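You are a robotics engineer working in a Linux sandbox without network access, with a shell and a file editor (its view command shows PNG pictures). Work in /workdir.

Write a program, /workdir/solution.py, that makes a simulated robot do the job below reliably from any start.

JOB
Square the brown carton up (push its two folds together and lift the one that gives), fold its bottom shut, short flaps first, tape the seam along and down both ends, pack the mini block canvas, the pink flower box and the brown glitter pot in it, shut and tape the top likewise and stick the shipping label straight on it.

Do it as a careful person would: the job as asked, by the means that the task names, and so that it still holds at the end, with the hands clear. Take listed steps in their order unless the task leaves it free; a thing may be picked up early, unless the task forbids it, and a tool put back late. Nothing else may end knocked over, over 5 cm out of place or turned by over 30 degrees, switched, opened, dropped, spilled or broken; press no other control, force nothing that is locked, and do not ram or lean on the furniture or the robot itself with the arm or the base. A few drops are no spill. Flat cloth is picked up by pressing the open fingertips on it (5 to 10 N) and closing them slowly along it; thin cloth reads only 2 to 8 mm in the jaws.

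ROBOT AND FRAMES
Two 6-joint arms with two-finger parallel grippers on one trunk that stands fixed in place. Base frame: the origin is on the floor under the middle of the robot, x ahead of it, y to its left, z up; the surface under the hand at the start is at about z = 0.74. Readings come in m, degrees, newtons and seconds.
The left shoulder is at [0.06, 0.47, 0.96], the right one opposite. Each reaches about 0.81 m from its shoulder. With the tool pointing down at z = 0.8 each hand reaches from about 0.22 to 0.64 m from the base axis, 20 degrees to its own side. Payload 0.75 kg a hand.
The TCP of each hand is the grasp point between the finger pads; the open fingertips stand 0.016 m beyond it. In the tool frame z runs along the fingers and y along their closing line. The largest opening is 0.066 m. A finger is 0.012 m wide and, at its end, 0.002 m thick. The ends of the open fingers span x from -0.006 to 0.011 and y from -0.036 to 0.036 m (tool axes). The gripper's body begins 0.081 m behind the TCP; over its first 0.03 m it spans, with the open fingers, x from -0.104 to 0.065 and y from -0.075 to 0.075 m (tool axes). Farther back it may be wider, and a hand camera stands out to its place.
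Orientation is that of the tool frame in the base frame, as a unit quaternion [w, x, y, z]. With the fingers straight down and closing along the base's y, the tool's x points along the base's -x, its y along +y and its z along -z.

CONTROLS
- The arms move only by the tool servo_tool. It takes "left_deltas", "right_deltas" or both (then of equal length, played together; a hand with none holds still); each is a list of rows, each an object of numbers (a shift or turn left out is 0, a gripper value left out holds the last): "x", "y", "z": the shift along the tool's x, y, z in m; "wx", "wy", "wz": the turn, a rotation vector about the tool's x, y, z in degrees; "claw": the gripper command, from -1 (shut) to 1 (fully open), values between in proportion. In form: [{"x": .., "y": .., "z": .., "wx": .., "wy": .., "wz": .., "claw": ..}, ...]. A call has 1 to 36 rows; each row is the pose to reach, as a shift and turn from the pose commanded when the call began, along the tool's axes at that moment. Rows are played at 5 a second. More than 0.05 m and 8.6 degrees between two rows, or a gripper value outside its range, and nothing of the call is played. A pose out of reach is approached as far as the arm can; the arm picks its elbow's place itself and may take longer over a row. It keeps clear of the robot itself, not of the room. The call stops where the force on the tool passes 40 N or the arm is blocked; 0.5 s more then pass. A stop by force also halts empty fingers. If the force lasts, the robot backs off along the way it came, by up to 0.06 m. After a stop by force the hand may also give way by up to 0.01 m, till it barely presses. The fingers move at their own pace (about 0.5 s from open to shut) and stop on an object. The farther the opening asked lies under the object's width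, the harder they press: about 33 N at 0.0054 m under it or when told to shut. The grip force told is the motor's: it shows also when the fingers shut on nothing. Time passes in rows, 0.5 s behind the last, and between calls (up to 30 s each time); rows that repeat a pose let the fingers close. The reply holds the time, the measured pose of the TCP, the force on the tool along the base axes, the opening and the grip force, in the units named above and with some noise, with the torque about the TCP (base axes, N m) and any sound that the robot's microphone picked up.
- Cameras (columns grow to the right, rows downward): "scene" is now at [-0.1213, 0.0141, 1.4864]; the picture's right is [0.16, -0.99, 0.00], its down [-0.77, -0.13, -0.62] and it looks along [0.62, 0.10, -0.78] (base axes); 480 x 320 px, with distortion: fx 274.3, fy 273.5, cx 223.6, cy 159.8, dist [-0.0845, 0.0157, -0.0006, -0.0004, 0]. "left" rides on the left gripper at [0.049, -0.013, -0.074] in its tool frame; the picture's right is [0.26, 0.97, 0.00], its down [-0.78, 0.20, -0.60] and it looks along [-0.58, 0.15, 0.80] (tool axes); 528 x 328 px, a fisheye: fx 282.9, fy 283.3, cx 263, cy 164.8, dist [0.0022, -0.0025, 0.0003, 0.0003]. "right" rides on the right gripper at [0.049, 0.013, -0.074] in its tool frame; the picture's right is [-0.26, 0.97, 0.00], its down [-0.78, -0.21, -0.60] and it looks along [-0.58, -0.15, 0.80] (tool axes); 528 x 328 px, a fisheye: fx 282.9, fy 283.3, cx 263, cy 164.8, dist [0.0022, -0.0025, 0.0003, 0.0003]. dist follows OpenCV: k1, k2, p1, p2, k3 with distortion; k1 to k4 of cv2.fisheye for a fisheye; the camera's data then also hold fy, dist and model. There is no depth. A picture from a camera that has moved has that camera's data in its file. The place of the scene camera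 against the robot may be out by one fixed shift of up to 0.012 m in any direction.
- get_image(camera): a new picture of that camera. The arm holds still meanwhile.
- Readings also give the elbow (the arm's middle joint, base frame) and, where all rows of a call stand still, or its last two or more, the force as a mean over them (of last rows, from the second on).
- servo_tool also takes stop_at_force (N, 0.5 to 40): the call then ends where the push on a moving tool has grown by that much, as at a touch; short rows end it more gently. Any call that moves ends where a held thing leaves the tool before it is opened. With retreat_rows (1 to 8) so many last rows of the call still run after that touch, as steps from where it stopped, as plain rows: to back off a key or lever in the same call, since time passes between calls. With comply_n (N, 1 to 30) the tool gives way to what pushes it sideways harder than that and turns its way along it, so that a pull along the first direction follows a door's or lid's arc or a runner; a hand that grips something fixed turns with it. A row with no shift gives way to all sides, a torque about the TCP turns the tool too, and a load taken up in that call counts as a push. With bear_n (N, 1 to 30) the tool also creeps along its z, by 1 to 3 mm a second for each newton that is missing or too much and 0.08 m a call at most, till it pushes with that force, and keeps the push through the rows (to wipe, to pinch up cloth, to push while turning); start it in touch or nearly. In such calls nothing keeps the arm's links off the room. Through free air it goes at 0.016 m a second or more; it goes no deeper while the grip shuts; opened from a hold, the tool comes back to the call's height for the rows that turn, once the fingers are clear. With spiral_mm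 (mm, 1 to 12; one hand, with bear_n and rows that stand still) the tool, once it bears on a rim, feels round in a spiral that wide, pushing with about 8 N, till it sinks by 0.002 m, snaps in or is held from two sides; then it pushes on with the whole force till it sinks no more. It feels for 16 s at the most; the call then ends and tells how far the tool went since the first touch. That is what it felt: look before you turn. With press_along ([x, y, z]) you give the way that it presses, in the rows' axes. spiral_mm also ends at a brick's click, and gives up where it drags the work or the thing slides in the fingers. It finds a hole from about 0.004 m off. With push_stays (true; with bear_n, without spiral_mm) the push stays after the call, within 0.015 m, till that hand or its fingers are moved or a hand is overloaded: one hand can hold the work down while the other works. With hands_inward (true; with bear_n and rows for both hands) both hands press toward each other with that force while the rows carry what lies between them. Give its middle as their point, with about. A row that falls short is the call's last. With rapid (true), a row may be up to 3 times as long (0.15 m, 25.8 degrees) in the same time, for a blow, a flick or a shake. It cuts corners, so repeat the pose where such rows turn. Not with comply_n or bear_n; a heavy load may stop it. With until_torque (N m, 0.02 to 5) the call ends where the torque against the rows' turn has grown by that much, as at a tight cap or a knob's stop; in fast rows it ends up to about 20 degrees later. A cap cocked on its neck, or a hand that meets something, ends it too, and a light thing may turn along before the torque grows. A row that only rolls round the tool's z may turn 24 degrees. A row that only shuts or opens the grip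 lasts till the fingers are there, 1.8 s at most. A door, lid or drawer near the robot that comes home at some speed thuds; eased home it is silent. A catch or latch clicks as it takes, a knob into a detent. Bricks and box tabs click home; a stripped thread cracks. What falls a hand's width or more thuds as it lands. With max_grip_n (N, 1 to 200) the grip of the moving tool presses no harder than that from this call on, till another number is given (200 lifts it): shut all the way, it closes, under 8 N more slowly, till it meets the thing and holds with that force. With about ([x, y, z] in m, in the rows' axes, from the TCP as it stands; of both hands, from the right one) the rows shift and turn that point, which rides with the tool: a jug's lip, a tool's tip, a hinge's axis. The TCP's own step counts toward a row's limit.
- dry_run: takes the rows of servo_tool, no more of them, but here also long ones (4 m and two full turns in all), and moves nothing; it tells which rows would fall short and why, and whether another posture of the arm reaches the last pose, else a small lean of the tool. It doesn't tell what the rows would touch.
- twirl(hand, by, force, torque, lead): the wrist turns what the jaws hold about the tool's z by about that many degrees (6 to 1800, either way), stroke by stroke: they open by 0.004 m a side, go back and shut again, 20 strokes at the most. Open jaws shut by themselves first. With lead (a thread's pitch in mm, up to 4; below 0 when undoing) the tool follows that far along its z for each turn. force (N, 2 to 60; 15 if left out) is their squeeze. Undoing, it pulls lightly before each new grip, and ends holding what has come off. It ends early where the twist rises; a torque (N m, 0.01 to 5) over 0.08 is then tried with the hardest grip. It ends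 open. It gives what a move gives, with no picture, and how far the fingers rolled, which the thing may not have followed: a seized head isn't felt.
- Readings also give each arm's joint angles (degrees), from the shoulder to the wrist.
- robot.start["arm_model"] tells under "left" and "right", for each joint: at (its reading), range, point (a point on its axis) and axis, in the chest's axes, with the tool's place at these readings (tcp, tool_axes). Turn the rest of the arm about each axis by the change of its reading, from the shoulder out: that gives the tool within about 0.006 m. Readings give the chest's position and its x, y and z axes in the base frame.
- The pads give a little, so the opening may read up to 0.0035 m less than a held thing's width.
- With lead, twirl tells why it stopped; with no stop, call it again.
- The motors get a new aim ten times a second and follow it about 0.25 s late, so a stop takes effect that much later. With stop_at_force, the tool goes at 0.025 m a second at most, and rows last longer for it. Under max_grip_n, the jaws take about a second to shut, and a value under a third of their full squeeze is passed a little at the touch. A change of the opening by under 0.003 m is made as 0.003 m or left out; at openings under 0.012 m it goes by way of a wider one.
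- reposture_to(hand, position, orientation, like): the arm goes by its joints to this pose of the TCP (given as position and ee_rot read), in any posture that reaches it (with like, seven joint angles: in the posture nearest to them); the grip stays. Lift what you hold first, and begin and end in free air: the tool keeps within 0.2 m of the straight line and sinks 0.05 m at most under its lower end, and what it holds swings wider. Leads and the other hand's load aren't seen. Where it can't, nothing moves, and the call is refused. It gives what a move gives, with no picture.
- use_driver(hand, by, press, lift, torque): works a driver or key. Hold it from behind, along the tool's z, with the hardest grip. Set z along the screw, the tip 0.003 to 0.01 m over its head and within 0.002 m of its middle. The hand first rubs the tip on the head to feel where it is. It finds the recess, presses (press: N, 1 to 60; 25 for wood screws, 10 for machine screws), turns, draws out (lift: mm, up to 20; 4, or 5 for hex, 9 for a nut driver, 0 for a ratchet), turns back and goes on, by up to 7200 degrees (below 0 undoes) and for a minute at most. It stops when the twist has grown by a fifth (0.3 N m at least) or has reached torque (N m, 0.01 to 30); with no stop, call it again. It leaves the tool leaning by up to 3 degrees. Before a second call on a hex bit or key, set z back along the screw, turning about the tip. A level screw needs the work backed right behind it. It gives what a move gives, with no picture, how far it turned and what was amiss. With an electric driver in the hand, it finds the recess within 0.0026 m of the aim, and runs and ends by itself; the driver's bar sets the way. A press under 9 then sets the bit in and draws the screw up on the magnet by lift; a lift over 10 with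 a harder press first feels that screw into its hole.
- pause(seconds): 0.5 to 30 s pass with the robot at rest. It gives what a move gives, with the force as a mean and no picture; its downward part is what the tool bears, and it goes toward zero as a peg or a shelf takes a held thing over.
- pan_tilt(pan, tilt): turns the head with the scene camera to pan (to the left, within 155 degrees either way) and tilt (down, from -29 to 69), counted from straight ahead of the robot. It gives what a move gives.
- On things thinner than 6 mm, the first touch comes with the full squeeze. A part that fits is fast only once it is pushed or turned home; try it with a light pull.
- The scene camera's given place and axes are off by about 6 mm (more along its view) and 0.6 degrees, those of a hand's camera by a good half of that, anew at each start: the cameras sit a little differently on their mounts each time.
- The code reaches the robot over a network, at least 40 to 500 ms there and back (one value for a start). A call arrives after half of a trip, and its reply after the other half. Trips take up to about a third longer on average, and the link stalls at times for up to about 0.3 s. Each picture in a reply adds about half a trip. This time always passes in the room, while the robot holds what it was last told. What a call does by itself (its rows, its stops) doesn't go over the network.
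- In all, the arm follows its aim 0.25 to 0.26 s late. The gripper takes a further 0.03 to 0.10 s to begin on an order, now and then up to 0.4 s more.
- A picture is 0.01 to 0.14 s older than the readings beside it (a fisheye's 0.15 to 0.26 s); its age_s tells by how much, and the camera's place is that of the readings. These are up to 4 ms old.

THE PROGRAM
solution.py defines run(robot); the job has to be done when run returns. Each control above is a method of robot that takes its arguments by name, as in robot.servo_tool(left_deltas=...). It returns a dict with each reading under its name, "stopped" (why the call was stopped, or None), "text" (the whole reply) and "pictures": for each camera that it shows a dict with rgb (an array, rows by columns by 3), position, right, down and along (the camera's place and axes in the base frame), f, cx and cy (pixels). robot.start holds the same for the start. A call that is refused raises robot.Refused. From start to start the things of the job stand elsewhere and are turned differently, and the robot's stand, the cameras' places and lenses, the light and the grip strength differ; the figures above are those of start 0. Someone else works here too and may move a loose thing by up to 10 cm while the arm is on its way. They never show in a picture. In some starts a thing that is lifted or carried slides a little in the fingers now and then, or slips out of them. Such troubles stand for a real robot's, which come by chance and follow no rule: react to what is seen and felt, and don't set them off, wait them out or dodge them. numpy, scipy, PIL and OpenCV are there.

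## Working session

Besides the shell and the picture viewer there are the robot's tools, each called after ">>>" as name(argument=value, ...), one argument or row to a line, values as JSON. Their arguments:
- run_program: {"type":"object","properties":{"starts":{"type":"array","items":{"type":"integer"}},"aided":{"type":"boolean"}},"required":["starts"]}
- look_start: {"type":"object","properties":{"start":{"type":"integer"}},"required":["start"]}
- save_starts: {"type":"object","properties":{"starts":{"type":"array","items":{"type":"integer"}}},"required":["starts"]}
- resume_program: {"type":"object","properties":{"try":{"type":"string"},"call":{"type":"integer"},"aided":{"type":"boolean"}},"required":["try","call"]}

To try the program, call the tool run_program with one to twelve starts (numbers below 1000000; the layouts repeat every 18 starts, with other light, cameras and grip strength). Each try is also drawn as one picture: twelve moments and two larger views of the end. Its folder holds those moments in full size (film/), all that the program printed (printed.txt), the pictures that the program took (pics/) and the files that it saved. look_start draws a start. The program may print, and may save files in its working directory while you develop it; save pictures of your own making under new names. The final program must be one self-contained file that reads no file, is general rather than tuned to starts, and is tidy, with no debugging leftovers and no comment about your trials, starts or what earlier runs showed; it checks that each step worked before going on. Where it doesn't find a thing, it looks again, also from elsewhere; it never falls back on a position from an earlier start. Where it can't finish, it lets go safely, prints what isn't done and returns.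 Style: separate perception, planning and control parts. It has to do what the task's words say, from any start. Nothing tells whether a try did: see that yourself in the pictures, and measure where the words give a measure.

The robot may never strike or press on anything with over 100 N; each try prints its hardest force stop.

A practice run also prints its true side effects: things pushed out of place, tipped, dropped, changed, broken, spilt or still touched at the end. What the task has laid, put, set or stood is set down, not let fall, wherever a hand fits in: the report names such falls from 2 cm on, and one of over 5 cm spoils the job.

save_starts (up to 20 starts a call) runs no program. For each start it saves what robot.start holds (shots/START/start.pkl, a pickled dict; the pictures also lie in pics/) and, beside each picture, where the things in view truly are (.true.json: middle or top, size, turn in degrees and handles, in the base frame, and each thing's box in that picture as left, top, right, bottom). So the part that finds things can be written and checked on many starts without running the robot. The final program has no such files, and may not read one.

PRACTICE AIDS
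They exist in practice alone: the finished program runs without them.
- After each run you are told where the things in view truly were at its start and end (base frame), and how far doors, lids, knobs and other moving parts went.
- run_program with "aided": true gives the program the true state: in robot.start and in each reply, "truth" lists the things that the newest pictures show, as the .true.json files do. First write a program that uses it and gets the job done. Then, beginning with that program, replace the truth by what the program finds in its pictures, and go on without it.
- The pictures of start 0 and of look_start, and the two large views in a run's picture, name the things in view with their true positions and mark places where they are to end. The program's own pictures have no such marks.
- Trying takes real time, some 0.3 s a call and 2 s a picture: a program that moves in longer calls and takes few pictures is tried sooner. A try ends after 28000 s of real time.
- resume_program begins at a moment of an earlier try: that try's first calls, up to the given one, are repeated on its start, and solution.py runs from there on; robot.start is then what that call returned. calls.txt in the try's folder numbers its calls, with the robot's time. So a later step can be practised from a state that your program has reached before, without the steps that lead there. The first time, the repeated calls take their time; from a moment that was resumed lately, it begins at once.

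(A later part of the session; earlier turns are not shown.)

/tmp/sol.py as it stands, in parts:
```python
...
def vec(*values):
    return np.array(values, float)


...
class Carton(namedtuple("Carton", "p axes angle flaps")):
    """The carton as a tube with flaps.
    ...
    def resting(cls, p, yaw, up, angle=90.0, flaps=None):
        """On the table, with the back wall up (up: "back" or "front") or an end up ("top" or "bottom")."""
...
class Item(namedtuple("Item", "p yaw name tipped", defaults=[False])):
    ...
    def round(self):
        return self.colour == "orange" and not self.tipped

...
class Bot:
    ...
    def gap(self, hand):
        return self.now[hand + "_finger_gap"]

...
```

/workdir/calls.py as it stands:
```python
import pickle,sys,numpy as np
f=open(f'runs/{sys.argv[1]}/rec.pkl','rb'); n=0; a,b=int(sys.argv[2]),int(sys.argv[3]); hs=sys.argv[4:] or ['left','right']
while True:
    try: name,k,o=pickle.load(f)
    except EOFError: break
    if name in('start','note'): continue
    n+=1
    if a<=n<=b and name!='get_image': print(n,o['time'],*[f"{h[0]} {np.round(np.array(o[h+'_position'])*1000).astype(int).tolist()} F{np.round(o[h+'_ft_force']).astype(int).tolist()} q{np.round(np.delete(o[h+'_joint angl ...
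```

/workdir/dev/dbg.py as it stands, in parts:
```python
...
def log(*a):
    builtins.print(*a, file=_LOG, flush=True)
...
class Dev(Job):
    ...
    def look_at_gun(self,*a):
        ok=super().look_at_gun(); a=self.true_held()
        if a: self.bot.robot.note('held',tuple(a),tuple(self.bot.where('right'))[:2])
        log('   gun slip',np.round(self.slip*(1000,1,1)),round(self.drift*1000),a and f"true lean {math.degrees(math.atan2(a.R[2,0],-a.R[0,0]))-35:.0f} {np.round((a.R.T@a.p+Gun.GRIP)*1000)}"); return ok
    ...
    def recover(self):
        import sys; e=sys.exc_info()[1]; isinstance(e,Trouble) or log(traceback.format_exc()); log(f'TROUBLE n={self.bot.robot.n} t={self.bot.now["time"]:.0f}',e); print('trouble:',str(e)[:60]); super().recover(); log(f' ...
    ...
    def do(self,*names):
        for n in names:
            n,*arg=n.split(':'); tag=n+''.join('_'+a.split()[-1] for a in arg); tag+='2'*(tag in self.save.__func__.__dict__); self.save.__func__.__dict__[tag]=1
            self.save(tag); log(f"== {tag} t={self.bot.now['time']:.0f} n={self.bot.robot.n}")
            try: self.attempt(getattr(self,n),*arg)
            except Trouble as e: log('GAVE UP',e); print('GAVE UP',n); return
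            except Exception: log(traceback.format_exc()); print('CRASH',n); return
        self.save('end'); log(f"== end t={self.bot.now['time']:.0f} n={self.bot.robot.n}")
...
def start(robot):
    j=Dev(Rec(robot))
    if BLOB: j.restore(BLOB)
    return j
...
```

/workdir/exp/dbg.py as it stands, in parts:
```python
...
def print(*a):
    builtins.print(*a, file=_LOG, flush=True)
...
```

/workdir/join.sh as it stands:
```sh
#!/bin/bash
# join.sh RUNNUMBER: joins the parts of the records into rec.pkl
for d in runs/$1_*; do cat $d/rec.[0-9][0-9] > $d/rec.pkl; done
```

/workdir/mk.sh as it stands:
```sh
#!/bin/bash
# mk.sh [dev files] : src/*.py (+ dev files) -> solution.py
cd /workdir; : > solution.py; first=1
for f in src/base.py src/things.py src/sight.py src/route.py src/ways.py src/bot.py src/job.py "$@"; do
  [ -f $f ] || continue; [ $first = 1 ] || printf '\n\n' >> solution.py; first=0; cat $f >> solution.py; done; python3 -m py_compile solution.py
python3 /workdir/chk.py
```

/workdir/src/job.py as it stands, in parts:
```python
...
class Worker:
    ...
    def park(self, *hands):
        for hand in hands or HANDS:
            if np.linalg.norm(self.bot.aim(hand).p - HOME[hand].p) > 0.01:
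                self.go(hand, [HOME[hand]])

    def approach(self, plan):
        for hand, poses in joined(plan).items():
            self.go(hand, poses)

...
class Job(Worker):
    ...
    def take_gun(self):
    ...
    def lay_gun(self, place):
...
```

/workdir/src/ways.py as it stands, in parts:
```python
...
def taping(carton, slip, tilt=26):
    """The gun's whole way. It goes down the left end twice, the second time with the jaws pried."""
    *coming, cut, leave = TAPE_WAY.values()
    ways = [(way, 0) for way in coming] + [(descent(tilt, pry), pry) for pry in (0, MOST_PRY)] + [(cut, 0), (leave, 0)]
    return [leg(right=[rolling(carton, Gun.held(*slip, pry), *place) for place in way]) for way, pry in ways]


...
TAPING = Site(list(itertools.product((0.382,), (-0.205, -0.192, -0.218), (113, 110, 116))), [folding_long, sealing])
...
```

```bash
cd /workdir && sed -n 80,200p dev/dbg.py | cut -c1-220; grep -n "TAPING" -A3 src/ways.py | head -30; grep -n "class Carton" -A32 src/things.py | head -60
```

```text
    a=_area(sh,c,col); log('   inside',col,round(a*1e4)); return a
_off=off_seam
def off_seam(*a):
    off_seam.last=_off(*a); return off_seam.last
class Dev(Job):
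    loud=False; probe=False
    def spot(self,name,shot,*a,**k):
        out=super().spot(name,shot,*a,**k); old,(t,sc),fe=locate.last; self.bot.robot.note('spot',name,type(old).__name__,tuple(old),tuple(t),sc)
        log(f"   see n={self.bot.robot.n} {name[-6:]}{'*' if fe else ''} {t.p[:2]} {t.yaw:.0f} s{sc:.2f}"+against(self.bot.robot.last,name,t)+('' if out else ' MISS'))
        return out
    def true_held(self):
        P=self.bot.where('right'); g=self.bot.robot.last.get('red tape gun')
        if not g: return None
        c=P.R.T@(g['centre']-P.p); d=P.R.T@(np.array(g['centre'])-g['handles'][0])
        return Gun(c,tool(0,math.degrees(math.atan2(d[2],-d[0]))).T)
    def look_at_gun(self,*a):
        ok=super().look_at_gun(); a=self.true_held()
        if a: self.bot.robot.note('held',tuple(a),tuple(self.bot.where('right'))[:2])
        log('   gun slip',np.round(self.slip*(1000,1,1)),round(self.drift*1000),a and f"true lean {math.degrees(math.atan2(a.R[2,0],-a.R[0,0]))-35:.0f} {np.round((a.R.T@a.p+Gun.GRIP)*1000)}"); return ok
    def sure(self,*a):
        v=super().sure(*a); log(f'   sure {v:.2f}',truebox(self.bot.robot.last)[2]); return v
    def recognise(self,*c):
        super().recognise(*c); t=self.carton; log(f"   recognised n={self.bot.robot.n} {getattr(t,'up','flat')} {t.p[:2]} {t.yaw:.0f} a{getattr(t,'angle',0):.0f}"+against(self.bot.robot.last,CARTON,t)); return t
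    def recover(self):
        import sys; e=sys.exc_info()[1]; isinstance(e,Trouble) or log(traceback.format_exc()); log(f'TROUBLE n={self.bot.robot.n} t={self.bot.now["time"]:.0f}',e); print('trouble:',str(e)[:60]); super().recover(); log(f'
    def roll(self,places,*a):
        h=super().roll(places,*a); P=self.bot.where('right'); c=self.carton; r=P.p+P.R@Gun.held(*self.slip,self.pry).at(Gun.ROLLER)-c.at(0,0,LID); e=places[-1]
        log('   roll',np.round(e,3),'->',np.round(vec(r@c.along,r@np.cross(c.along,Z),r[2])*1000),np.round(self.bot.now['right_ft_force']),f"g{self.bot.gap('right')*1e4-218:.0f}p{self.pry:.0f}{'k%.0f'%(self.slack*1e3) if
        if self.bot.robot.T:
            if e[1:4]==(-.018,77,6) or (len(e)>3 and e[3]==-5 and (len(places)>1 or e[1]==-.052)) or 'snap' in h: tp(self)
        self.e=e
        return h
    def steer(self):
        d=self.drift; super().steer(); self.bot.robot.note('seam',self.e,tuple(self.carton),self.slip,self.drift,self.pry)
        log(f"   roll steer -> [n{off_seam.last*1e3:.0f} d{self.drift*1e3:.0f}] []")
        if self.bot.robot.T: tp(self)
    def feel_table(self,h,p):
        v=super().feel_table(h,p); log('   lift',h,round(v*1000,1)); return v
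    def follow(self,plan,**k):
        for i,l in enumerate(plan):
            super().follow([l],**k)
            if self.loud: st(self.bot,f'leg{i}',list(l.ways))
    def choose(self,options,make,ignore=()):
        options=list(options)
        t0=time.time(); v,a=self.planner.best(options,make,ignore); log('   choose',round(v,2),[x.p[:2].tolist()+[round(x.yaw)] if hasattr(x,'yaw') else x for x in a],f'{time.time()-t0:.0f}s')
        return super().choose([(0,*a)],make,ignore)
    def make_room(self):
        if BLOB and getattr(self,'roomy',0): return
        super().make_room(); self.roomy=1; self.save('open')
    def peek(self,tag='',cam='scene'):
        self.bot.picture(cam); c,M,s=truebox(self.bot.robot.last); log('   peek',tag,c,s)
    def save(self,tag):
        d={k:v for k,v in vars(self).items() if k not in('bot','planner') and not callable(v)}
        def enc(v): return {k:enc(x) for k,x in v.items()} if isinstance(v,dict) else [enc(x) for x in v] if isinstance(v,list) else ('@',type(v).__name__,tuple(v)) if hasattr(v,'_fields') else v
        pickle.dump(dict(n=self.bot.robot.n+BASE,vars=enc(d),obst=list(self.planner.things),arms={h:np.r_[a.offset,a.shoulder-Arm(h).shoulder,a.mount] for h,a in self.bot.arms.items()}),open(f'state_{tag}.pkl','wb'))
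    def restore(self,blob):
        S=pickle.loads(zlib.decompress(base64.b64decode(blob)))
        def dec(v): return {k:dec(x) for k,x in v.items()} if isinstance(v,dict) else [dec(x) for x in v] if isinstance(v,list) else globals()[v[1]](*v[2]) if isinstance(v,tuple) and v and isinstance(v[0],str) and v[0]==
        vars(self).update(dec(S['vars'])); self.bot.arms.update({h:Arm(h,e) for h,e in S['arms'].items()})
        for n,t in self.things.items():
            if n in S['obst']: self.note(n,t)
    def do(self,*names):
        for n in names:
            n,*arg=n.split(':'); tag=n+''.join('_'+a.split()[-1] for a in arg); tag+='2'*(tag in self.save.__func__.__dict__); self.save.__func__.__dict__[tag]=1
            self.save(tag); log(f"== {tag} t={self.bot.now['time']:.0f} n={self.bot.robot.n}")
            try: self.attempt(getattr(self,n),*arg)
            except Trouble as e: log('GAVE UP',e); print('GAVE UP',n); return
            except Exception: log(traceback.format_exc()); print('CRASH',n); return
        self.save('end'); log(f"== end t={self.bot.now['time']:.0f} n={self.bot.robot.n}")
BASE=0; BLOB=None
def start(robot):
    j=Dev(Rec(robot))
    if BLOB: j.restore(BLOB)
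    return j
ALL=['look_round','square','turn_up:bottom','fold_short_flaps','fold_long_flaps','tape','turn_up:top']+['pack:'+n for n in ITEMS]+['fold_short_flaps','fold_long_flaps','tape','take_label','stick_label']
def tp(j,tag=''):
    j.bot.picture('scene'); T=j.bot.robot.T; c,M,s=truebox(j.bot.robot.last); g=T['red tape gun']; P=j.bot.where('right')
    G=Gun.held(*j.slip,j.pry).placed(P.p,P.R); d=np.array(g['centre'])-g['handles'][0]; d0=G.R@vec(.087,.0184,0)
    R=rot(unit(np.cross(d0,d)),math.degrees(math.acos(min(1,unit(d0)@unit(d)))))@G.R
    r=np.array(g['centre'])+R@Gun.ROLLER-c; a=M[:,0]
    j.bot.robot.note('tp',c,M,r)
    log('   TP',tag,'box',np.round(c*1000),f'yaw{bearing(a):.1f} up{np.round(M[:2,2]*57)} roller',np.round(vec(r@a,r@np.cross(a,Z),r[2]-LID)*1000),f'tilt{math.degrees(math.asin(-R[2,0])):.0f} |d|{np.linalg.norm(d)*1000:.
def sq(j,tag=''):
    j.bot.picture('scene'); T=j.bot.robot.last; w=T.get('brown carton back wall'); r=T.get('brown carton'); o=''
    for h in HANDS:
        o+=f" | {h[0]} e{np.round((j.bot.where(h).p-j.bot.aim(h).p)*1000)}"
    log('  SQ',tag,'a',w and round(180-w['now']),r and np.round(np.array(r['centre'])*1000),r and r['yaw'],o)
def slow(j,plan,every=2,tag=''):
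    for k,l in enumerate(plan):
        n=max(map(len,l.ways.values()))
        for i in range(0,n,every):
            Job.follow(j,[Leg({h:P[i:i+every] for h,P in l.ways.items()},dict(l.pace,hold=0))],despite=SPRINGING); j.bot.picture('scene'); c,M,s=truebox(j.bot.robot.last)
            log(f'  {tag}{k}.{i}',None if c is None else f'{np.round(c*1000)} y{bearing(M[:,0]):.0f} up{np.round(M[:2,2]*57)}',s,*[f"|{h[0]} e{np.round((j.bot.where(h).p-j.bot.aim(h).p)*1000)}" for h in l.ways])
409:TAPING = Site(list(itertools.product((0.382,), (-0.205, -0.192, -0.218), (113, 110, 116))), [folding_long, sealing])
410-LYING = Site(list(itertools.product((0.42, 0.405), (-0.185, -0.17, -0.155), (94, 90, 98))), [righting])
411-PACKING = Site(FOLDING.places, [lambda carton, name=name: stowing(carton, Item(ZERO, 0, name)) for name in ITEMS[:2]])
412:LABELLING = Site(TAPING.places + FOLDING.places, [lambda carton: labelling(label_on(carton))])
413-OUT_OF_THE_WAY = [(apart((x, y), (0.36, 0.14)), vec(x, y, TABLE), yaw) for x in (0.34, 0.38, 0.42, 0.46)
414-                  for y in np.arange(0.12, 0.34, 0.04) for yaw in (-20, -60)]
415-RELAY_ROOM = [Block.spanning((0.28, -0.04, TABLE), (0.40, 0.07, 1.0))]
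--
437:    (x, y, yaw), grasp = TAPING.places[0], holding_gun(Gun.held(), gun)
438-    return Carton.resting(vec(x, y, 0), yaw, "bottom").blocks()[0].distance(grasp.p + PALM @ grasp.R.T).min() < 0.03
439-
440-
41:class Carton(namedtuple("Carton", "p axes angle flaps")):
42-    """The carton as a tube with flaps.
43-
44-    Its axes point to the left end wall, to the back wall and to the top. The angle is that between
45-    the front wall and the left one: nearly 0 when it is flat. Flaps maps (end, kind) to the degrees
46-    that the two of a pair are folded in, the left or back one first, with end 1 for the top and -1 for the bottom.
47-    """
48-    colour = "card"
49-
50-    @classmethod
51-    def resting(cls, p, yaw, up, angle=90.0, flaps=None):
52-        """On the table, with the back wall up (up: "back" or "front") or an end up ("top" or "bottom")."""
53-        flaps = flaps or {(end, kind): (0, 0) for end in (1, -1) for kind in ("short", "long")}
54-        a = heading(yaw)
55-        n = {"back": Z, "front": -Z, "top": np.cross(Z, a), "bottom": np.cross(a, Z)}[up]
56-        down = {"top": -1, "bottom": 1}.get(up)
57-        rise = WIDTH / 2 * sin(angle) + BOARD if down is None else LID if min(flaps[down, "long"]) > 45 else LEGS
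58-        return cls(at_height(p, TABLE + rise), np.column_stack([a, n, np.cross(a, n)]), angle, flaps)
59-
60-    @property
61-    def along(self):
62-        return self.axes[:, 0]
63-
64-    @property
65-    def yaw(self):
66-        return bearing(self.along)
67-
68-    @property
69-    def up(self):
70-        """Which of its sides is up."""
71-        n, u = self.axes[2, 1:]
72-        return ("back" if n > 0 else "front") if abs(n) > abs(u) else ("top" if u > 0 else "bottom")
73-
```

```bash
cd /workdir && cat > dev/x_carry.py <<'EOF'
def run(robot):
    j=start(robot); j.do('look_round')
    x,y,yaw=TAPING.places[0]; c=Carton.resting(vec(x,y,0),yaw,'bottom')
    tr=j.bot.travel; out=[]
    for k in range(14):
        pace=(1.0,0.35)[k%2]
        try:
            j.take_gun(); s0=j.slip[0]
            j.bot.travel=lambda h,s,g: tr(h,s,g,pace)
            j.approach(taping(c,j.slip))
            j.bot.travel=tr
            lost=j.bot.gap('right')<0.01
            j.look_at_gun()
            out.append(f"{'FS'[k%2]}{'LOST' if lost else round((j.slip[0]-s0)*1000)}")
            log('CARRY',k,pace,lost)
            if lost: j.recover()
            else: j.lay_gun(j.gun_home); j.park('right')
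        except Trouble as e:
            j.bot.travel=tr; log('T',e); out.append('T:'+str(e)[:30]); j.recover()
            if 'nowhere' in str(e): break
    print(*out)
EOF
./mk.sh dev/dbg.py dev/x_carry.py
```

```text
(no output)
```

>>> run_program(
  starts=[218,212,27,219,61,58],
  aided=true,
)

```text
start 218: the program crashed; ended at 803 s after 335 calls; force stops 0; side effects: none; picture: runs/141_start218/film.png
truly, at the start (base frame, m): brown carton middle [0.442, -0.074, 0.742], turned -91.0 degrees; mini block canvas middle [0.443, 0.182, 0.757], turned -56.0 degrees; brown carton inside top [0.392, -0.073, 0.823], turned -91.0 degrees; pink flower box middle [0.431, 0.28, 0.757], turned 92.0 degrees; brown glitter pot middle [0.541, 0.116, 0.76], turned 159.0 degrees; shipping label middle [0.549, 0.256, 0.815], turned -94.0 degrees; brown carton front bottom flap middle [0.346, -0.072, 0.742], turned to 0.0 degrees (shut 90.0, open 0.0); brown carton left bottom flap middle [0.35, -0.042, 0.748], turned to 0.0 degrees (shut 90.0, open 0.0); brown carton back bottom flap middle [0.342, -0.232, 0.751], turned to 0.0 degrees (shut 90.0, open 0.0); brown carton left wall middle [0.442, -0.044, 0.748], turned to 2.0 degrees (shut 90.0, open 0.0); brown carton back wall middle [0.439, -0.234, 0.751], turned to 178.0 degrees (shut 90.0, open 0.0); label feeder middle [0.575, 0.254, 0.777], turned -94.0 degrees; brown carton left top flap middle [0.535, -0.046, 0.748], turned to 0.0 degrees (shut 90.0, open 0.0); brown carton front top flap middle [0.538, -0.076, 0.742], turned to 0.0 degrees (shut 90.0, open 0.0); brown carton back top flap middle [0.535, -0.236, 0.751], turned to 0.0 degrees (shut 90.0, open 0.0); carton leaflet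 middle [0.715, -0.061, 0.873], turned -95.0 degrees
truly, at the end (base frame, m): brown carton middle [0.442, -0.074, 0.742], turned -91.0 degrees; mini block canvas middle [0.443, 0.182, 0.757], turned -56.0 degrees; brown carton inside top [0.392, -0.073, 0.823], turned -91.0 degrees; pink flower box middle [0.431, 0.28, 0.757], turned 92.0 degrees; brown glitter pot middle [0.541, 0.116, 0.76], turned 159.0 degrees; shipping label middle [0.549, 0.256, 0.815], turned -94.0 degrees; label feeder middle [0.575, 0.254, 0.777], turned -94.0 degrees; brown carton left bottom flap middle [0.35, -0.042, 0.748], turned to 0.0 degrees (shut 90.0, open 0.0); brown carton back wall middle [0.439, -0.234, 0.751], turned to 178.0 degrees (shut 90.0, open 0.0); brown carton left wall middle [0.442, -0.044, 0.748], turned to 2.0 degrees (shut 90.0, open 0.0); brown carton back bottom flap middle [0.342, -0.232, 0.751], turned to 0.0 degrees (shut 90.0, open 0.0); brown carton back top flap middle [0.535, -0.236, 0.751], turned to 0.0 degrees (shut 90.0, open 0.0)
truly, parts that move: brown carton front bottom flap turns from 90 (shut) to 0 (open) degrees: 0 at the start, 0 to 0 on the way, 0 at the end; brown carton left bottom flap turns from 90 (shut) to 0 (open) degrees: 0 at the start, 0 to 0 on the way, 0 at the end; brown carton back bottom flap turns from 90 (shut) to 0 (open) degrees: 0 at the start, 0 to 0 on the way, 0 at the end; brown carton left wall turns from 90 (shut) to 0 (open) degrees: 2 at the start, 2 to 2 on the way, 2 at the end; brown carton back wall turns from 90 (shut) to 0 (open) degrees: 178 at the start, 178 to 178 on the way, 178 at the end; brown carton left top flap turns from 90 (shut) to 0 (open) degrees: 0 at the start, 0 to 0 on the way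, 0 at the end; brown carton front top flap turns from 90 (shut) to 0 (open) degrees: 0 at the start, 0 to 0 on the way, 0 at the end; brown carton back top flap turns from 90 (shut) to 0 (open) degrees: 0 at the start, 0 to 0 on the way, 0 at the end
trouble: None
Traceback (most recent call last):
  File "solution.py", line 2808, in run
    if lost: j.recover()
             ~~~~~~~~~^^
  File "solution.py", line 2722, in recover
    import sys; e=sys.exc_info()[1]; isinstance(e,Trouble) or log(traceback.format_exc()); log(f'TROUBLE n={self.bot.robot.n} t={self.bot.now["time"]:.0f}',e); print('trouble:',str(e)[:60]); super().recover(); log(f'   recovered n={self.bot.robot.n}')
                                                                                                                                                                                               ~~~~~~~~~~~~~~~^^
  File "solution.py", line 2013, in recover
    action()
    ~~~~~~^^
  File "solution.py", line 2335, in withdraw_gun
    s, z = self.roller()
           ~~~~~~~~~~~^^
  File "solution.py", line 2373, in roller
    p = self.gun_at(self.bot.where("right")).at(Gun.ROLLER) - self.carton.at(0, 0, LID)
                                                              ~~~~~~~~~~~~~~^^^^^^^^^^^
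TypeError: Placed.at() takes 2 positional arguments but 4 were given

start 212: the program ran to its end; ended at 768 s after 366 calls; force stops 0; side effects: none; picture: runs/141_start212/film.png
truly, at the start (base frame, m): mini block canvas middle [0.342, 0.115, 0.757], turned -80.0 degrees; brown carton inside top [0.395, -0.087, 0.823], turned -109.0 degrees; pink flower box middle [0.476, 0.23, 0.757], turned 53.0 degrees; brown glitter pot middle [0.447, 0.129, 0.76], turned 141.0 degrees; shipping label middle [0.599, 0.182, 0.815], turned -107.0 degrees; brown carton back bottom flap middle [0.298, -0.223, 0.751], turned to 0.0 degrees (shut 90.0, open 0.0); brown carton front bottom flap middle [0.35, -0.072, 0.742], turned to 0.0 degrees (shut 90.0, open 0.0); brown carton left bottom flap middle [0.364, -0.045, 0.748], turned to 0.0 degrees (shut 90.0, open 0.0); brown carton back wall middle [0.389, -0.254, 0.751], turned to 178.0 degrees (shut 90.0, open 0.0); brown carton left wall middle [0.451, -0.075, 0.748], turned to 2.0 degrees (shut 90.0, open 0.0); brown carton back top flap middle [0.481, -0.286, 0.751], turned to 0.0 degrees (shut 90.0, open 0.0); brown carton front top flap middle [0.533, -0.134, 0.742], turned to 0.0 degrees (shut 90.0, open 0.0); brown carton left top flap middle [0.539, -0.105, 0.748], turned to 0.0 degrees (shut 90.0, open 0.0)
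truly, at the end (base frame, m): brown carton middle [0.441, -0.103, 0.742], turned -109.0 degrees; mini block canvas middle [0.342, 0.115, 0.757], turned -80.0 degrees; brown carton inside top [0.395, -0.087, 0.823], turned -109.0 degrees; pink flower box middle [0.476, 0.23, 0.757], turned 53.0 degrees; brown glitter pot middle [0.447, 0.129, 0.76], turned 141.0 degrees; shipping label middle [0.599, 0.182, 0.815], turned -107.0 degrees; red tape gun middle [0.469, -0.485, 0.769], turned 14.0 degrees; brown carton right wall middle [0.38, -0.283, 0.745], turned to 2.0 degrees (shut 90.0, open 0.0); brown carton right top flap middle [0.467, -0.313, 0.745], turned to -0.0 degrees (shut 90.0, open 0.0); brown carton right bottom flap middle [0.292, -0.253, 0.745], turned to -0.0 degrees (shut 90.0, open 0.0); brown carton back wall middle [0.389, -0.254, 0.751], turned to 178.0 degrees (shut 90.0, open 0.0); brown carton back top flap middle [0.481, -0.286, 0.751], turned to 0.0 degrees (shut 90.0, open 0.0); brown carton back bottom flap middle [0.298, -0.223, 0.751], turned to 0.0 degrees (shut 90.0, open 0.0); label feeder middle [0.623, 0.175, 0.777], turned -107.0 degrees; brown carton left bottom flap middle [0.364, -0.045, 0.748], turned to 0.0 degrees (shut 90.0, open 0.0)
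truly, parts that move: brown carton back bottom flap turns from 90 (shut) to 0 (open) degrees: 0 at the start, 0 to 0 on the way, 0 at the end; brown carton front bottom flap turns from 90 (shut) to 0 (open) degrees: 0 at the start, 0 to 0 on the way, 0 at the end; brown carton left bottom flap turns from 90 (shut) to 0 (open) degrees: 0 at the start, 0 to 0 on the way, 0 at the end; brown carton back wall turns from 90 (shut) to 0 (open) degrees: 178 at the start, 178 to 178 on the way, 178 at the end; brown carton left wall turns from 90 (shut) to 0 (open) degrees: 2 at the start, 2 to 2 on the way, 2 at the end; brown carton back top flap turns from 90 (shut) to 0 (open) degrees: 0 at the start, 0 to 0 on the way, 0 at the end; brown carton front top flap turns from 90 (shut) to 0 (open) degrees: 0 at the start, 0 to 0 on the way, 0 at the end; brown carton left top flap turns from 90 (shut) to 0 (open) degrees: 0 at the start, 0 to 0 on the way, 0 at the end
F6 S4 F3 S3 F3 S3 F2 S3 F2 S2 F3 S2 F3 S3

start 27: the program ran to its end; ended at 663 s after 366 calls; force stops 0; side effects: none; picture: runs/141_start27/film.png
truly, at the start (base frame, m): brown carton middle [0.435, -0.09, 0.742], turned -90.0 degrees; mini block canvas middle [0.35, 0.1, 0.757], turned -87.0 degrees; brown carton inside top [0.385, -0.09, 0.823], turned -90.0 degrees; pink flower box middle [0.408, 0.21, 0.757], turned -159.0 degrees; brown glitter pot middle [0.517, 0.065, 0.76], turned 143.0 degrees; shipping label middle [0.545, 0.175, 0.815], turned -90.0 degrees; brown carton left bottom flap middle [0.343, -0.06, 0.748], turned to 0.0 degrees (shut 90.0, open 0.0); brown carton front bottom flap middle [0.339, -0.09, 0.742], turned to 0.0 degrees (shut 90.0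, open 0.0); brown carton back bottom flap middle [0.339, -0.25, 0.751], turned to 0.0 degrees (shut 90.0, open 0.0); brown carton left wall middle [0.435, -0.06, 0.748], turned to 2.0 degrees (shut 90.0, open 0.0); label feeder middle [0.571, 0.175, 0.777], turned -90.0 degrees; brown carton back wall middle [0.435, -0.25, 0.751], turned to 178.0 degrees (shut 90.0, open 0.0); brown carton left top flap middle [0.527, -0.06, 0.748], turned to 0.0 degrees (shut 90.0, open 0.0); brown carton front top flap middle [0.531, -0.09, 0.742], turned to 0.0 degrees (shut 90.0, open 0.0); brown carton back top flap middle [0.531, -0.25, 0.751], turned to 0.0 degrees (shut 90.0, open 0.0)
truly, at the end (base frame, m): brown carton middle [0.435, -0.09, 0.742], turned -90.0 degrees; mini block canvas middle [0.35, 0.1, 0.757], turned -87.0 degrees; brown carton inside top [0.385, -0.09, 0.823], turned -90.0 degrees; pink flower box middle [0.408, 0.21, 0.757], turned -159.0 degrees; brown glitter pot middle [0.517, 0.065, 0.76], turned 143.0 degrees; shipping label middle [0.545, 0.175, 0.815], turned -90.0 degrees; red tape gun middle [0.468, -0.511, 0.769], turned 8.0 degrees; brown carton right bottom flap middle [0.343, -0.28, 0.745], turned to -0.0 degrees (shut 90.0, open 0.0); brown carton back bottom flap middle [0.339, -0.25, 0.751], turned to 0.0 degrees (shut 90.0, open 0.0); brown carton right wall middle [0.435, -0.28, 0.745], turned to 2.0 degrees (shut 90.0, open 0.0); label feeder middle [0.571, 0.175, 0.777], turned -90.0 degrees; brown carton back wall middle [0.435, -0.25, 0.751], turned to 178.0 degrees (shut 90.0, open 0.0); brown carton back top flap middle [0.531, -0.25, 0.751], turned to 0.0 degrees (shut 90.0, open 0.0); brown carton left bottom flap middle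 [0.343, -0.06, 0.748], turned to 0.0 degrees (shut 90.0, open 0.0)
truly, parts that move: brown carton left bottom flap turns from 90 (shut) to 0 (open) degrees: 0 at the start, 0 to 0 on the way, 0 at the end; brown carton front bottom flap turns from 90 (shut) to 0 (open) degrees: 0 at the start, 0 to 0 on the way, 0 at the end; brown carton back bottom flap turns from 90 (shut) to 0 (open) degrees: 0 at the start, 0 to 0 on the way, 0 at the end; brown carton left wall turns from 90 (shut) to 0 (open) degrees: 2 at the start, 2 to 2 on the way, 2 at the end; brown carton back wall turns from 90 (shut) to 0 (open) degrees: 178 at the start, 178 to 178 on the way, 178 at the end; brown carton left top flap turns from 90 (shut) to 0 (open) degrees: 0 at the start, 0 to 0 on the way, 0 at the end; brown carton front top flap turns from 90 (shut) to 0 (open) degrees: 0 at the start, 0 to 0 on the way, 0 at the end; brown carton back top flap turns from 90 (shut) to 0 (open) degrees: 0 at the start, 0 to 0 on the way, 0 at the end
F-1 S0 F0 S0 F-1 S0 F0 S0 F4 S-1 F-1 S0 F0 S0

start 219: the program ran to its end; ended at 726 s after 366 calls; force stops 0; side effects: none; picture: runs/141_start219/film.png
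truly, at the start (base frame, m): brown carton middle [0.385, -0.14, 0.742], turned -90.0 degrees; mini block canvas middle [0.3, 0.05, 0.757], turned -87.0 degrees; brown carton inside top [0.335, -0.14, 0.823], turned -90.0 degrees; pink flower box middle [0.321, 0.221, 0.757], turned 178.0 degrees; brown glitter pot middle [0.404, 0.107, 0.76], turned -8.0 degrees; shipping label middle [0.495, 0.125, 0.815], turned -90.0 degrees; label feeder middle [0.521, 0.125, 0.777], turned -90.0 degrees; brown carton left bottom flap middle [0.293, -0.11, 0.748], turned to 0.0 degrees (shut 90.0, open 0.0); brown carton front bottom flap middle [0.289, -0.14, 0.742], turned to 0.0 degrees (shut 90.0, open 0.0); brown carton left wall middle [0.385, -0.11, 0.748], turned to 2.0 degrees (shut 90.0, open 0.0); brown carton back bottom flap middle [0.289, -0.3, 0.751], turned to 0.0 degrees (shut 90.0, open 0.0); brown carton back wall middle [0.385, -0.3, 0.751], turned to 178.0 degrees (shut 90.0, open 0.0); brown carton left top flap middle [0.477, -0.11, 0.748], turned to 0.0 degrees (shut 90.0, open 0.0); brown carton front top flap middle [0.481, -0.14, 0.742], turned to 0.0 degrees (shut 90.0, open 0.0); brown carton back top flap middle [0.481, -0.3, 0.751], turned to 0.0 degrees (shut 90.0, open 0.0); carton leaflet middle [0.709, -0.22, 0.873], turned -90.0 degrees
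truly, at the end (base frame, m): brown carton middle [0.385, -0.14, 0.742], turned -90.0 degrees; mini block canvas middle [0.3, 0.05, 0.757], turned -87.0 degrees; brown carton inside top [0.335, -0.14, 0.823], turned -90.0 degrees; pink flower box middle [0.321, 0.221, 0.757], turned 178.0 degrees; brown glitter pot middle [0.404, 0.107, 0.76], turned -8.0 degrees; shipping label middle [0.495, 0.125, 0.815], turned -90.0 degrees; red tape gun middle [0.421, -0.563, 0.769], turned 7.0 degrees; brown carton right bottom flap middle [0.293, -0.33, 0.745], turned to -0.0 degrees (shut 90.0, open 0.0); brown carton right wall middle [0.385, -0.33, 0.745], turned to 2.0 degrees (shut 90.0, open 0.0); brown carton back bottom flap middle [0.289, -0.3, 0.751], turned to 0.0 degrees (shut 90.0, open 0.0); brown carton back wall middle [0.385, -0.3, 0.751], turned to 178.0 degrees (shut 90.0, open 0.0); brown carton right top flap middle [0.477, -0.33, 0.745], turned to -0.0 degrees (shut 90.0, open 0.0); label feeder middle [0.521, 0.125, 0.777], turned -90.0 degrees; brown carton back top flap middle [0.481, -0.3, 0.751], turned to 0.0 degrees (shut 90.0, open 0.0)
truly, parts that move: brown carton left bottom flap turns from 90 (shut) to 0 (open) degrees: 0 at the start, 0 to 0 on the way, 0 at the end; brown carton front bottom flap turns from 90 (shut) to 0 (open) degrees: 0 at the start, 0 to 0 on the way, 0 at the end; brown carton left wall turns from 90 (shut) to 0 (open) degrees: 2 at the start, 2 to 2 on the way, 2 at the end; brown carton back bottom flap turns from 90 (shut) to 0 (open) degrees: 0 at the start, 0 to 0 on the way, 0 at the end; brown carton back wall turns from 90 (shut) to 0 (open) degrees: 178 at the start, 178 to 178 on the way, 178 at the end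; brown carton left top flap turns from 90 (shut) to 0 (open) degrees: 0 at the start, 0 to 0 on the way, 0 at the end; brown carton front top flap turns from 90 (shut) to 0 (open) degrees: 0 at the start, 0 to 0 on the way, 0 at the end; brown carton back top flap turns from 90 (shut) to 0 (open) degrees: 0 at the start, 0 to 0 on the way, 0 at the end
F3 S3 F2 S2 F5 S2 F3 S3 F2 S5 F2 S2 F3 S3

start 61: the program crashed; ended at 284 s after 132 calls; force stops 0; side effects: none; picture: runs/141_start61/film.png
truly, at the start (base frame, m): mini block canvas middle [0.516, 0.05, 0.757], turned -101.0 degrees; brown carton inside top [0.386, -0.116, 0.823], turned -97.0 degrees; pink flower box middle [0.45, 0.194, 0.757], turned 22.0 degrees; brown glitter pot middle [0.358, 0.074, 0.76], turned -139.0 degrees; shipping label middle [0.584, 0.172, 0.815], turned -79.0 degrees; brown carton front bottom flap middle [0.34, -0.11, 0.742], turned to 0.0 degrees (shut 90.0, open 0.0); brown carton left bottom flap middle [0.347, -0.081, 0.748], turned to 0.0 degrees (shut 90.0, open 0.0); brown carton back bottom flap middle [0.319, -0.269, 0.751], turned to 0.0 degrees (shut 90.0, open 0.0); brown carton left wall middle [0.439, -0.093, 0.748], turned to 2.0 degrees (shut 90.0, open 0.0); brown carton back wall middle [0.414, -0.281, 0.751], turned to 178.0 degrees (shut 90.0, open 0.0); brown carton left top flap middle [0.531, -0.105, 0.748], turned to 0.0 degrees (shut 90.0, open 0.0); brown carton front top flap middle [0.531, -0.135, 0.742], turned to 0.0 degrees (shut 90.0, open 0.0); brown carton back top flap middle [0.51, -0.294, 0.751], turned to 0.0 degrees (shut 90.0, open 0.0); label feeder middle [0.61, 0.177, 0.777], turned -79.0 degrees
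truly, at the end (base frame, m): brown carton middle [0.435, -0.123, 0.742], turned -97.0 degrees; mini block canvas middle [0.516, 0.05, 0.757], turned -101.0 degrees; brown carton inside top [0.386, -0.116, 0.823], turned -97.0 degrees; pink flower box middle [0.45, 0.194, 0.757], turned 22.0 degrees; brown glitter pot middle [0.358, 0.074, 0.76], turned -139.0 degrees; shipping label middle [0.584, 0.172, 0.815], turned -79.0 degrees; label feeder middle [0.61, 0.177, 0.777], turned -79.0 degrees; brown carton back wall middle [0.414, -0.281, 0.751], turned to 178.0 degrees (shut 90.0, open 0.0); brown carton back top flap middle [0.51, -0.294, 0.751], turned to 0.0 degrees (shut 90.0, open 0.0); brown carton back bottom flap middle [0.319, -0.269, 0.751], turned to 0.0 degrees (shut 90.0, open 0.0); red tape gun middle [0.481, -0.492, 0.769], turned 1.0 degrees
truly, parts that move: brown carton front bottom flap turns from 90 (shut) to 0 (open) degrees: 0 at the start, 0 to 0 on the way, 0 at the end; brown carton left bottom flap turns from 90 (shut) to 0 (open) degrees: 0 at the start, 0 to 0 on the way, 0 at the end; brown carton back bottom flap turns from 90 (shut) to 0 (open) degrees: 0 at the start, 0 to 0 on the way, 0 at the end; brown carton left wall turns from 90 (shut) to 0 (open) degrees: 2 at the start, 2 to 2 on the way, 2 at the end; brown carton back wall turns from 90 (shut) to 0 (open) degrees: 178 at the start, 178 to 178 on the way, 178 at the end; brown carton left top flap turns from 90 (shut) to 0 (open) degrees: 0 at the start, 0 to 0 on the way, 0 at the end; brown carton front top flap turns from 90 (shut) to 0 (open) degrees: 0 at the start, 0 to 0 on the way, 0 at the end; brown carton back top flap turns from 90 (shut) to 0 (open)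 degrees: 0 at the start, 0 to 0 on the way, 0 at the end
trouble: None
Traceback (most recent call last):
  File "solution.py", line 2808, in run
    if lost: j.recover()
             ~~~~~~~~~^^
  File "solution.py", line 2722, in recover
    import sys; e=sys.exc_info()[1]; isinstance(e,Trouble) or log(traceback.format_exc()); log(f'TROUBLE n={self.bot.robot.n} t={self.bot.now["time"]:.0f}',e); print('trouble:',str(e)[:60]); super().recover(); log(f'   recovered n={self.bot.robot.n}')
                                                                                                                                                                                               ~~~~~~~~~~~~~~~^^
  File "solution.py", line 2013, in recover
    action()
    ~~~~~~^^
  File "solution.py", line 2335, in withdraw_gun
    s, z = self.roller()
           ~~~~~~~~~~~^^
  File "solution.py", line 2373, in roller
    p = self.gun_at(self.bot.where("right")).at(Gun.ROLLER) - self.carton.at(0, 0, LID)
                                                              ~~~~~~~~~~~~~~^^^^^^^^^^^
TypeError: Placed.at() takes 2 positional arguments but 4 were given

start 58: the program ran to its end; ended at 756 s after 365 calls; force stops 0; side effects: none; picture: runs/141_start58/film.png
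truly, at the start (base frame, m): mini block canvas middle [0.368, -0.006, 0.757], turned -172.0 degrees; brown carton inside top [0.435, -0.19, 0.823], turned -90.0 degrees; pink flower box middle [0.5, 0.171, 0.757], turned -3.0 degrees; brown glitter pot middle [0.449, -0.041, 0.76], turned 13.0 degrees; shipping label middle [0.595, 0.075, 0.815], turned -90.0 degrees; brown carton front bottom flap middle [0.389, -0.19, 0.742], turned to 0.0 degrees (shut 90.0, open 0.0); brown carton back bottom flap middle [0.389, -0.35, 0.751], turned to 0.0 degrees (shut 90.0, open 0.0); brown carton left bottom flap middle [0.393, -0.16, 0.748], turned to 0.0 degrees (shut 90.0, open 0.0); brown carton back wall middle [0.485, -0.35, 0.751], turned to 178.0 degrees (shut 90.0, open 0.0); brown carton left wall middle [0.485, -0.16, 0.748], turned to 2.0 degrees (shut 90.0, open 0.0); brown carton front top flap middle [0.581, -0.19, 0.742], turned to 0.0 degrees (shut 90.0, open 0.0); brown carton left top flap middle [0.577, -0.16, 0.748], turned to 0.0 degrees (shut 90.0, open 0.0); brown carton back top flap middle [0.581, -0.35, 0.751], turned to 0.0 degrees (shut 90.0, open 0.0); label feeder middle [0.621, 0.075, 0.777], turned -90.0 degrees; red tape gun middle [0.514, -0.611, 0.769], turned 10.0 degrees; carton leaflet middle [0.809, -0.27, 0.873], turned -90.0 degrees
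truly, at the end (base frame, m): brown carton middle [0.485, -0.19, 0.742], turned -90.0 degrees; mini block canvas middle [0.368, -0.006, 0.757], turned -172.0 degrees; brown carton inside top [0.435, -0.19, 0.823], turned -90.0 degrees; pink flower box middle [0.5, 0.171, 0.757], turned -3.0 degrees; brown glitter pot middle [0.449, -0.041, 0.76], turned 13.0 degrees; shipping label middle [0.595, 0.075, 0.815], turned -90.0 degrees; brown carton back bottom flap middle [0.389, -0.35, 0.751], turned to 0.0 degrees (shut 90.0, open 0.0); red tape gun middle [0.517, -0.604, 0.769], turned 4.0 degrees; brown carton back wall middle [0.485, -0.35, 0.751], turned to 178.0 degrees (shut 90.0, open 0.0); brown carton back top flap middle [0.581, -0.35, 0.751], turned to 0.0 degrees (shut 90.0, open 0.0); brown carton front bottom flap middle [0.389, -0.19, 0.742], turned to 0.0 degrees (shut 90.0, open 0.0); brown carton left bottom flap middle [0.393, -0.16, 0.748], turned to 0.0 degrees (shut 90.0, open 0.0)
truly, parts that move: brown carton front bottom flap turns from 90 (shut) to 0 (open) degrees: 0 at the start, 0 to 0 on the way, 0 at the end; brown carton back bottom flap turns from 90 (shut) to 0 (open) degrees: 0 at the start, 0 to 0 on the way, 0 at the end; brown carton left bottom flap turns from 90 (shut) to 0 (open) degrees: 0 at the start, 0 to 0 on the way, 0 at the end; brown carton back wall turns from 90 (shut) to 0 (open) degrees: 178 at the start, 178 to 178 on the way, 178 at the end; brown carton left wall turns from 90 (shut) to 0 (open) degrees: 2 at the start, 2 to 2 on the way, 2 at the end; brown carton front top flap turns from 90 (shut) to 0 (open) degrees: 0 at the start, 0 to 0 on the way, 0 at the end; brown carton left top flap turns from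 90 (shut) to 0 (open) degrees: 0 at the start, 0 to 0 on the way, 0 at the end; brown carton back top flap turns from 90 (shut) to 0 (open) degrees: 0 at the start, 0 to 0 on the way, 0 at the end
F1 S2 F3 S1 F2 S0 F1 S2 F1 S6 F0 S0 F5 S1
```

```bash
cd /workdir && ./join.sh 141; for r in 218 61; do grep "CARRY\|STOP" runs/141_start$r/log.txt | cut -c1-100 | tail -4; done; for r in 218 61; do n=$(grep "STOP" runs/141_start$r/log.txt | tail -1 | awk '{print $3}'); python3 calls.py 141_start$r $((n-5)) $((n+1)) right; grep "gun slip" runs/141_start$r/log.txt | tail -3; done
```

```text
   !! call 299 STOP short
CARRY 11 0.35 False
   !! call 332 STOP stopped in row 4 (right hand): the held thing left the tool; the commanded pose 
CARRY 12 1.0 True
CARRY 2 1.0 False
   !! call 116 STOP short
   !! call 128 STOP stopped in row 5 (right hand): the held thing left the tool; the commanded pose 
CARRY 3 0.35 True
327 787.4 r [503 -445 762] F[-3 -1 0] q[4 29 125 6 -9 -3] g53 
328 789.4 r [503 -444 762] F[-4 -1 -1] q[4 29 125 9 -9 -6] g22 
329 791.1 r [504 -446 796] F[9 3 -14] q[4 23 126 20 -4 -18] g22 
332 794.8 r [549 -414 882] F[0 2 -2] q[8 16 123 21 -10 4] g0 stopped in row 4 (righ
333 799.3 r [497 -353 1164] F[2 1 -5] q[28 -14 110 118 -35 16] g0 
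   gun slip [0. 1. 0.] 0 true lean 2 [ 2.  1. -3.]
   gun slip [1. 0. 1.] 0 true lean 1 [ 3.  2. -1.]
   gun slip [ 0. 30.  1.] 0 None
123 259.8 r [444 -501 767] F[-7 1 7] q[-10 24 138 -32 -20 15] g53 
124 261.5 r [446 -501 767] F[-6 0 3] q[-10 24 138 -31 -20 14] g22 
125 263.1 r [446 -498 802] F[8 -3 -13] q[-10 16 138 -47 -15 31] g22 
128 266.1 r [480 -481 844] F[1 -1 1] q[-7 13 136 -40 -17 37] g0 stopped in row 5 (righ
129 273.0 r [557 -433 1097] F[2 -1 -6] q[11 -3 123 35 -30 35] g0 
   gun slip [-3.  1.  1.] 0 true lean 4 [ 4.  1. -6.]
   gun slip [-8.  0.  0.] 0 true lean 2 [-3.  2. -3.]
   gun slip [ 0. 30.  0.] 0 true lean 85 [-39.   7. 435.]
```

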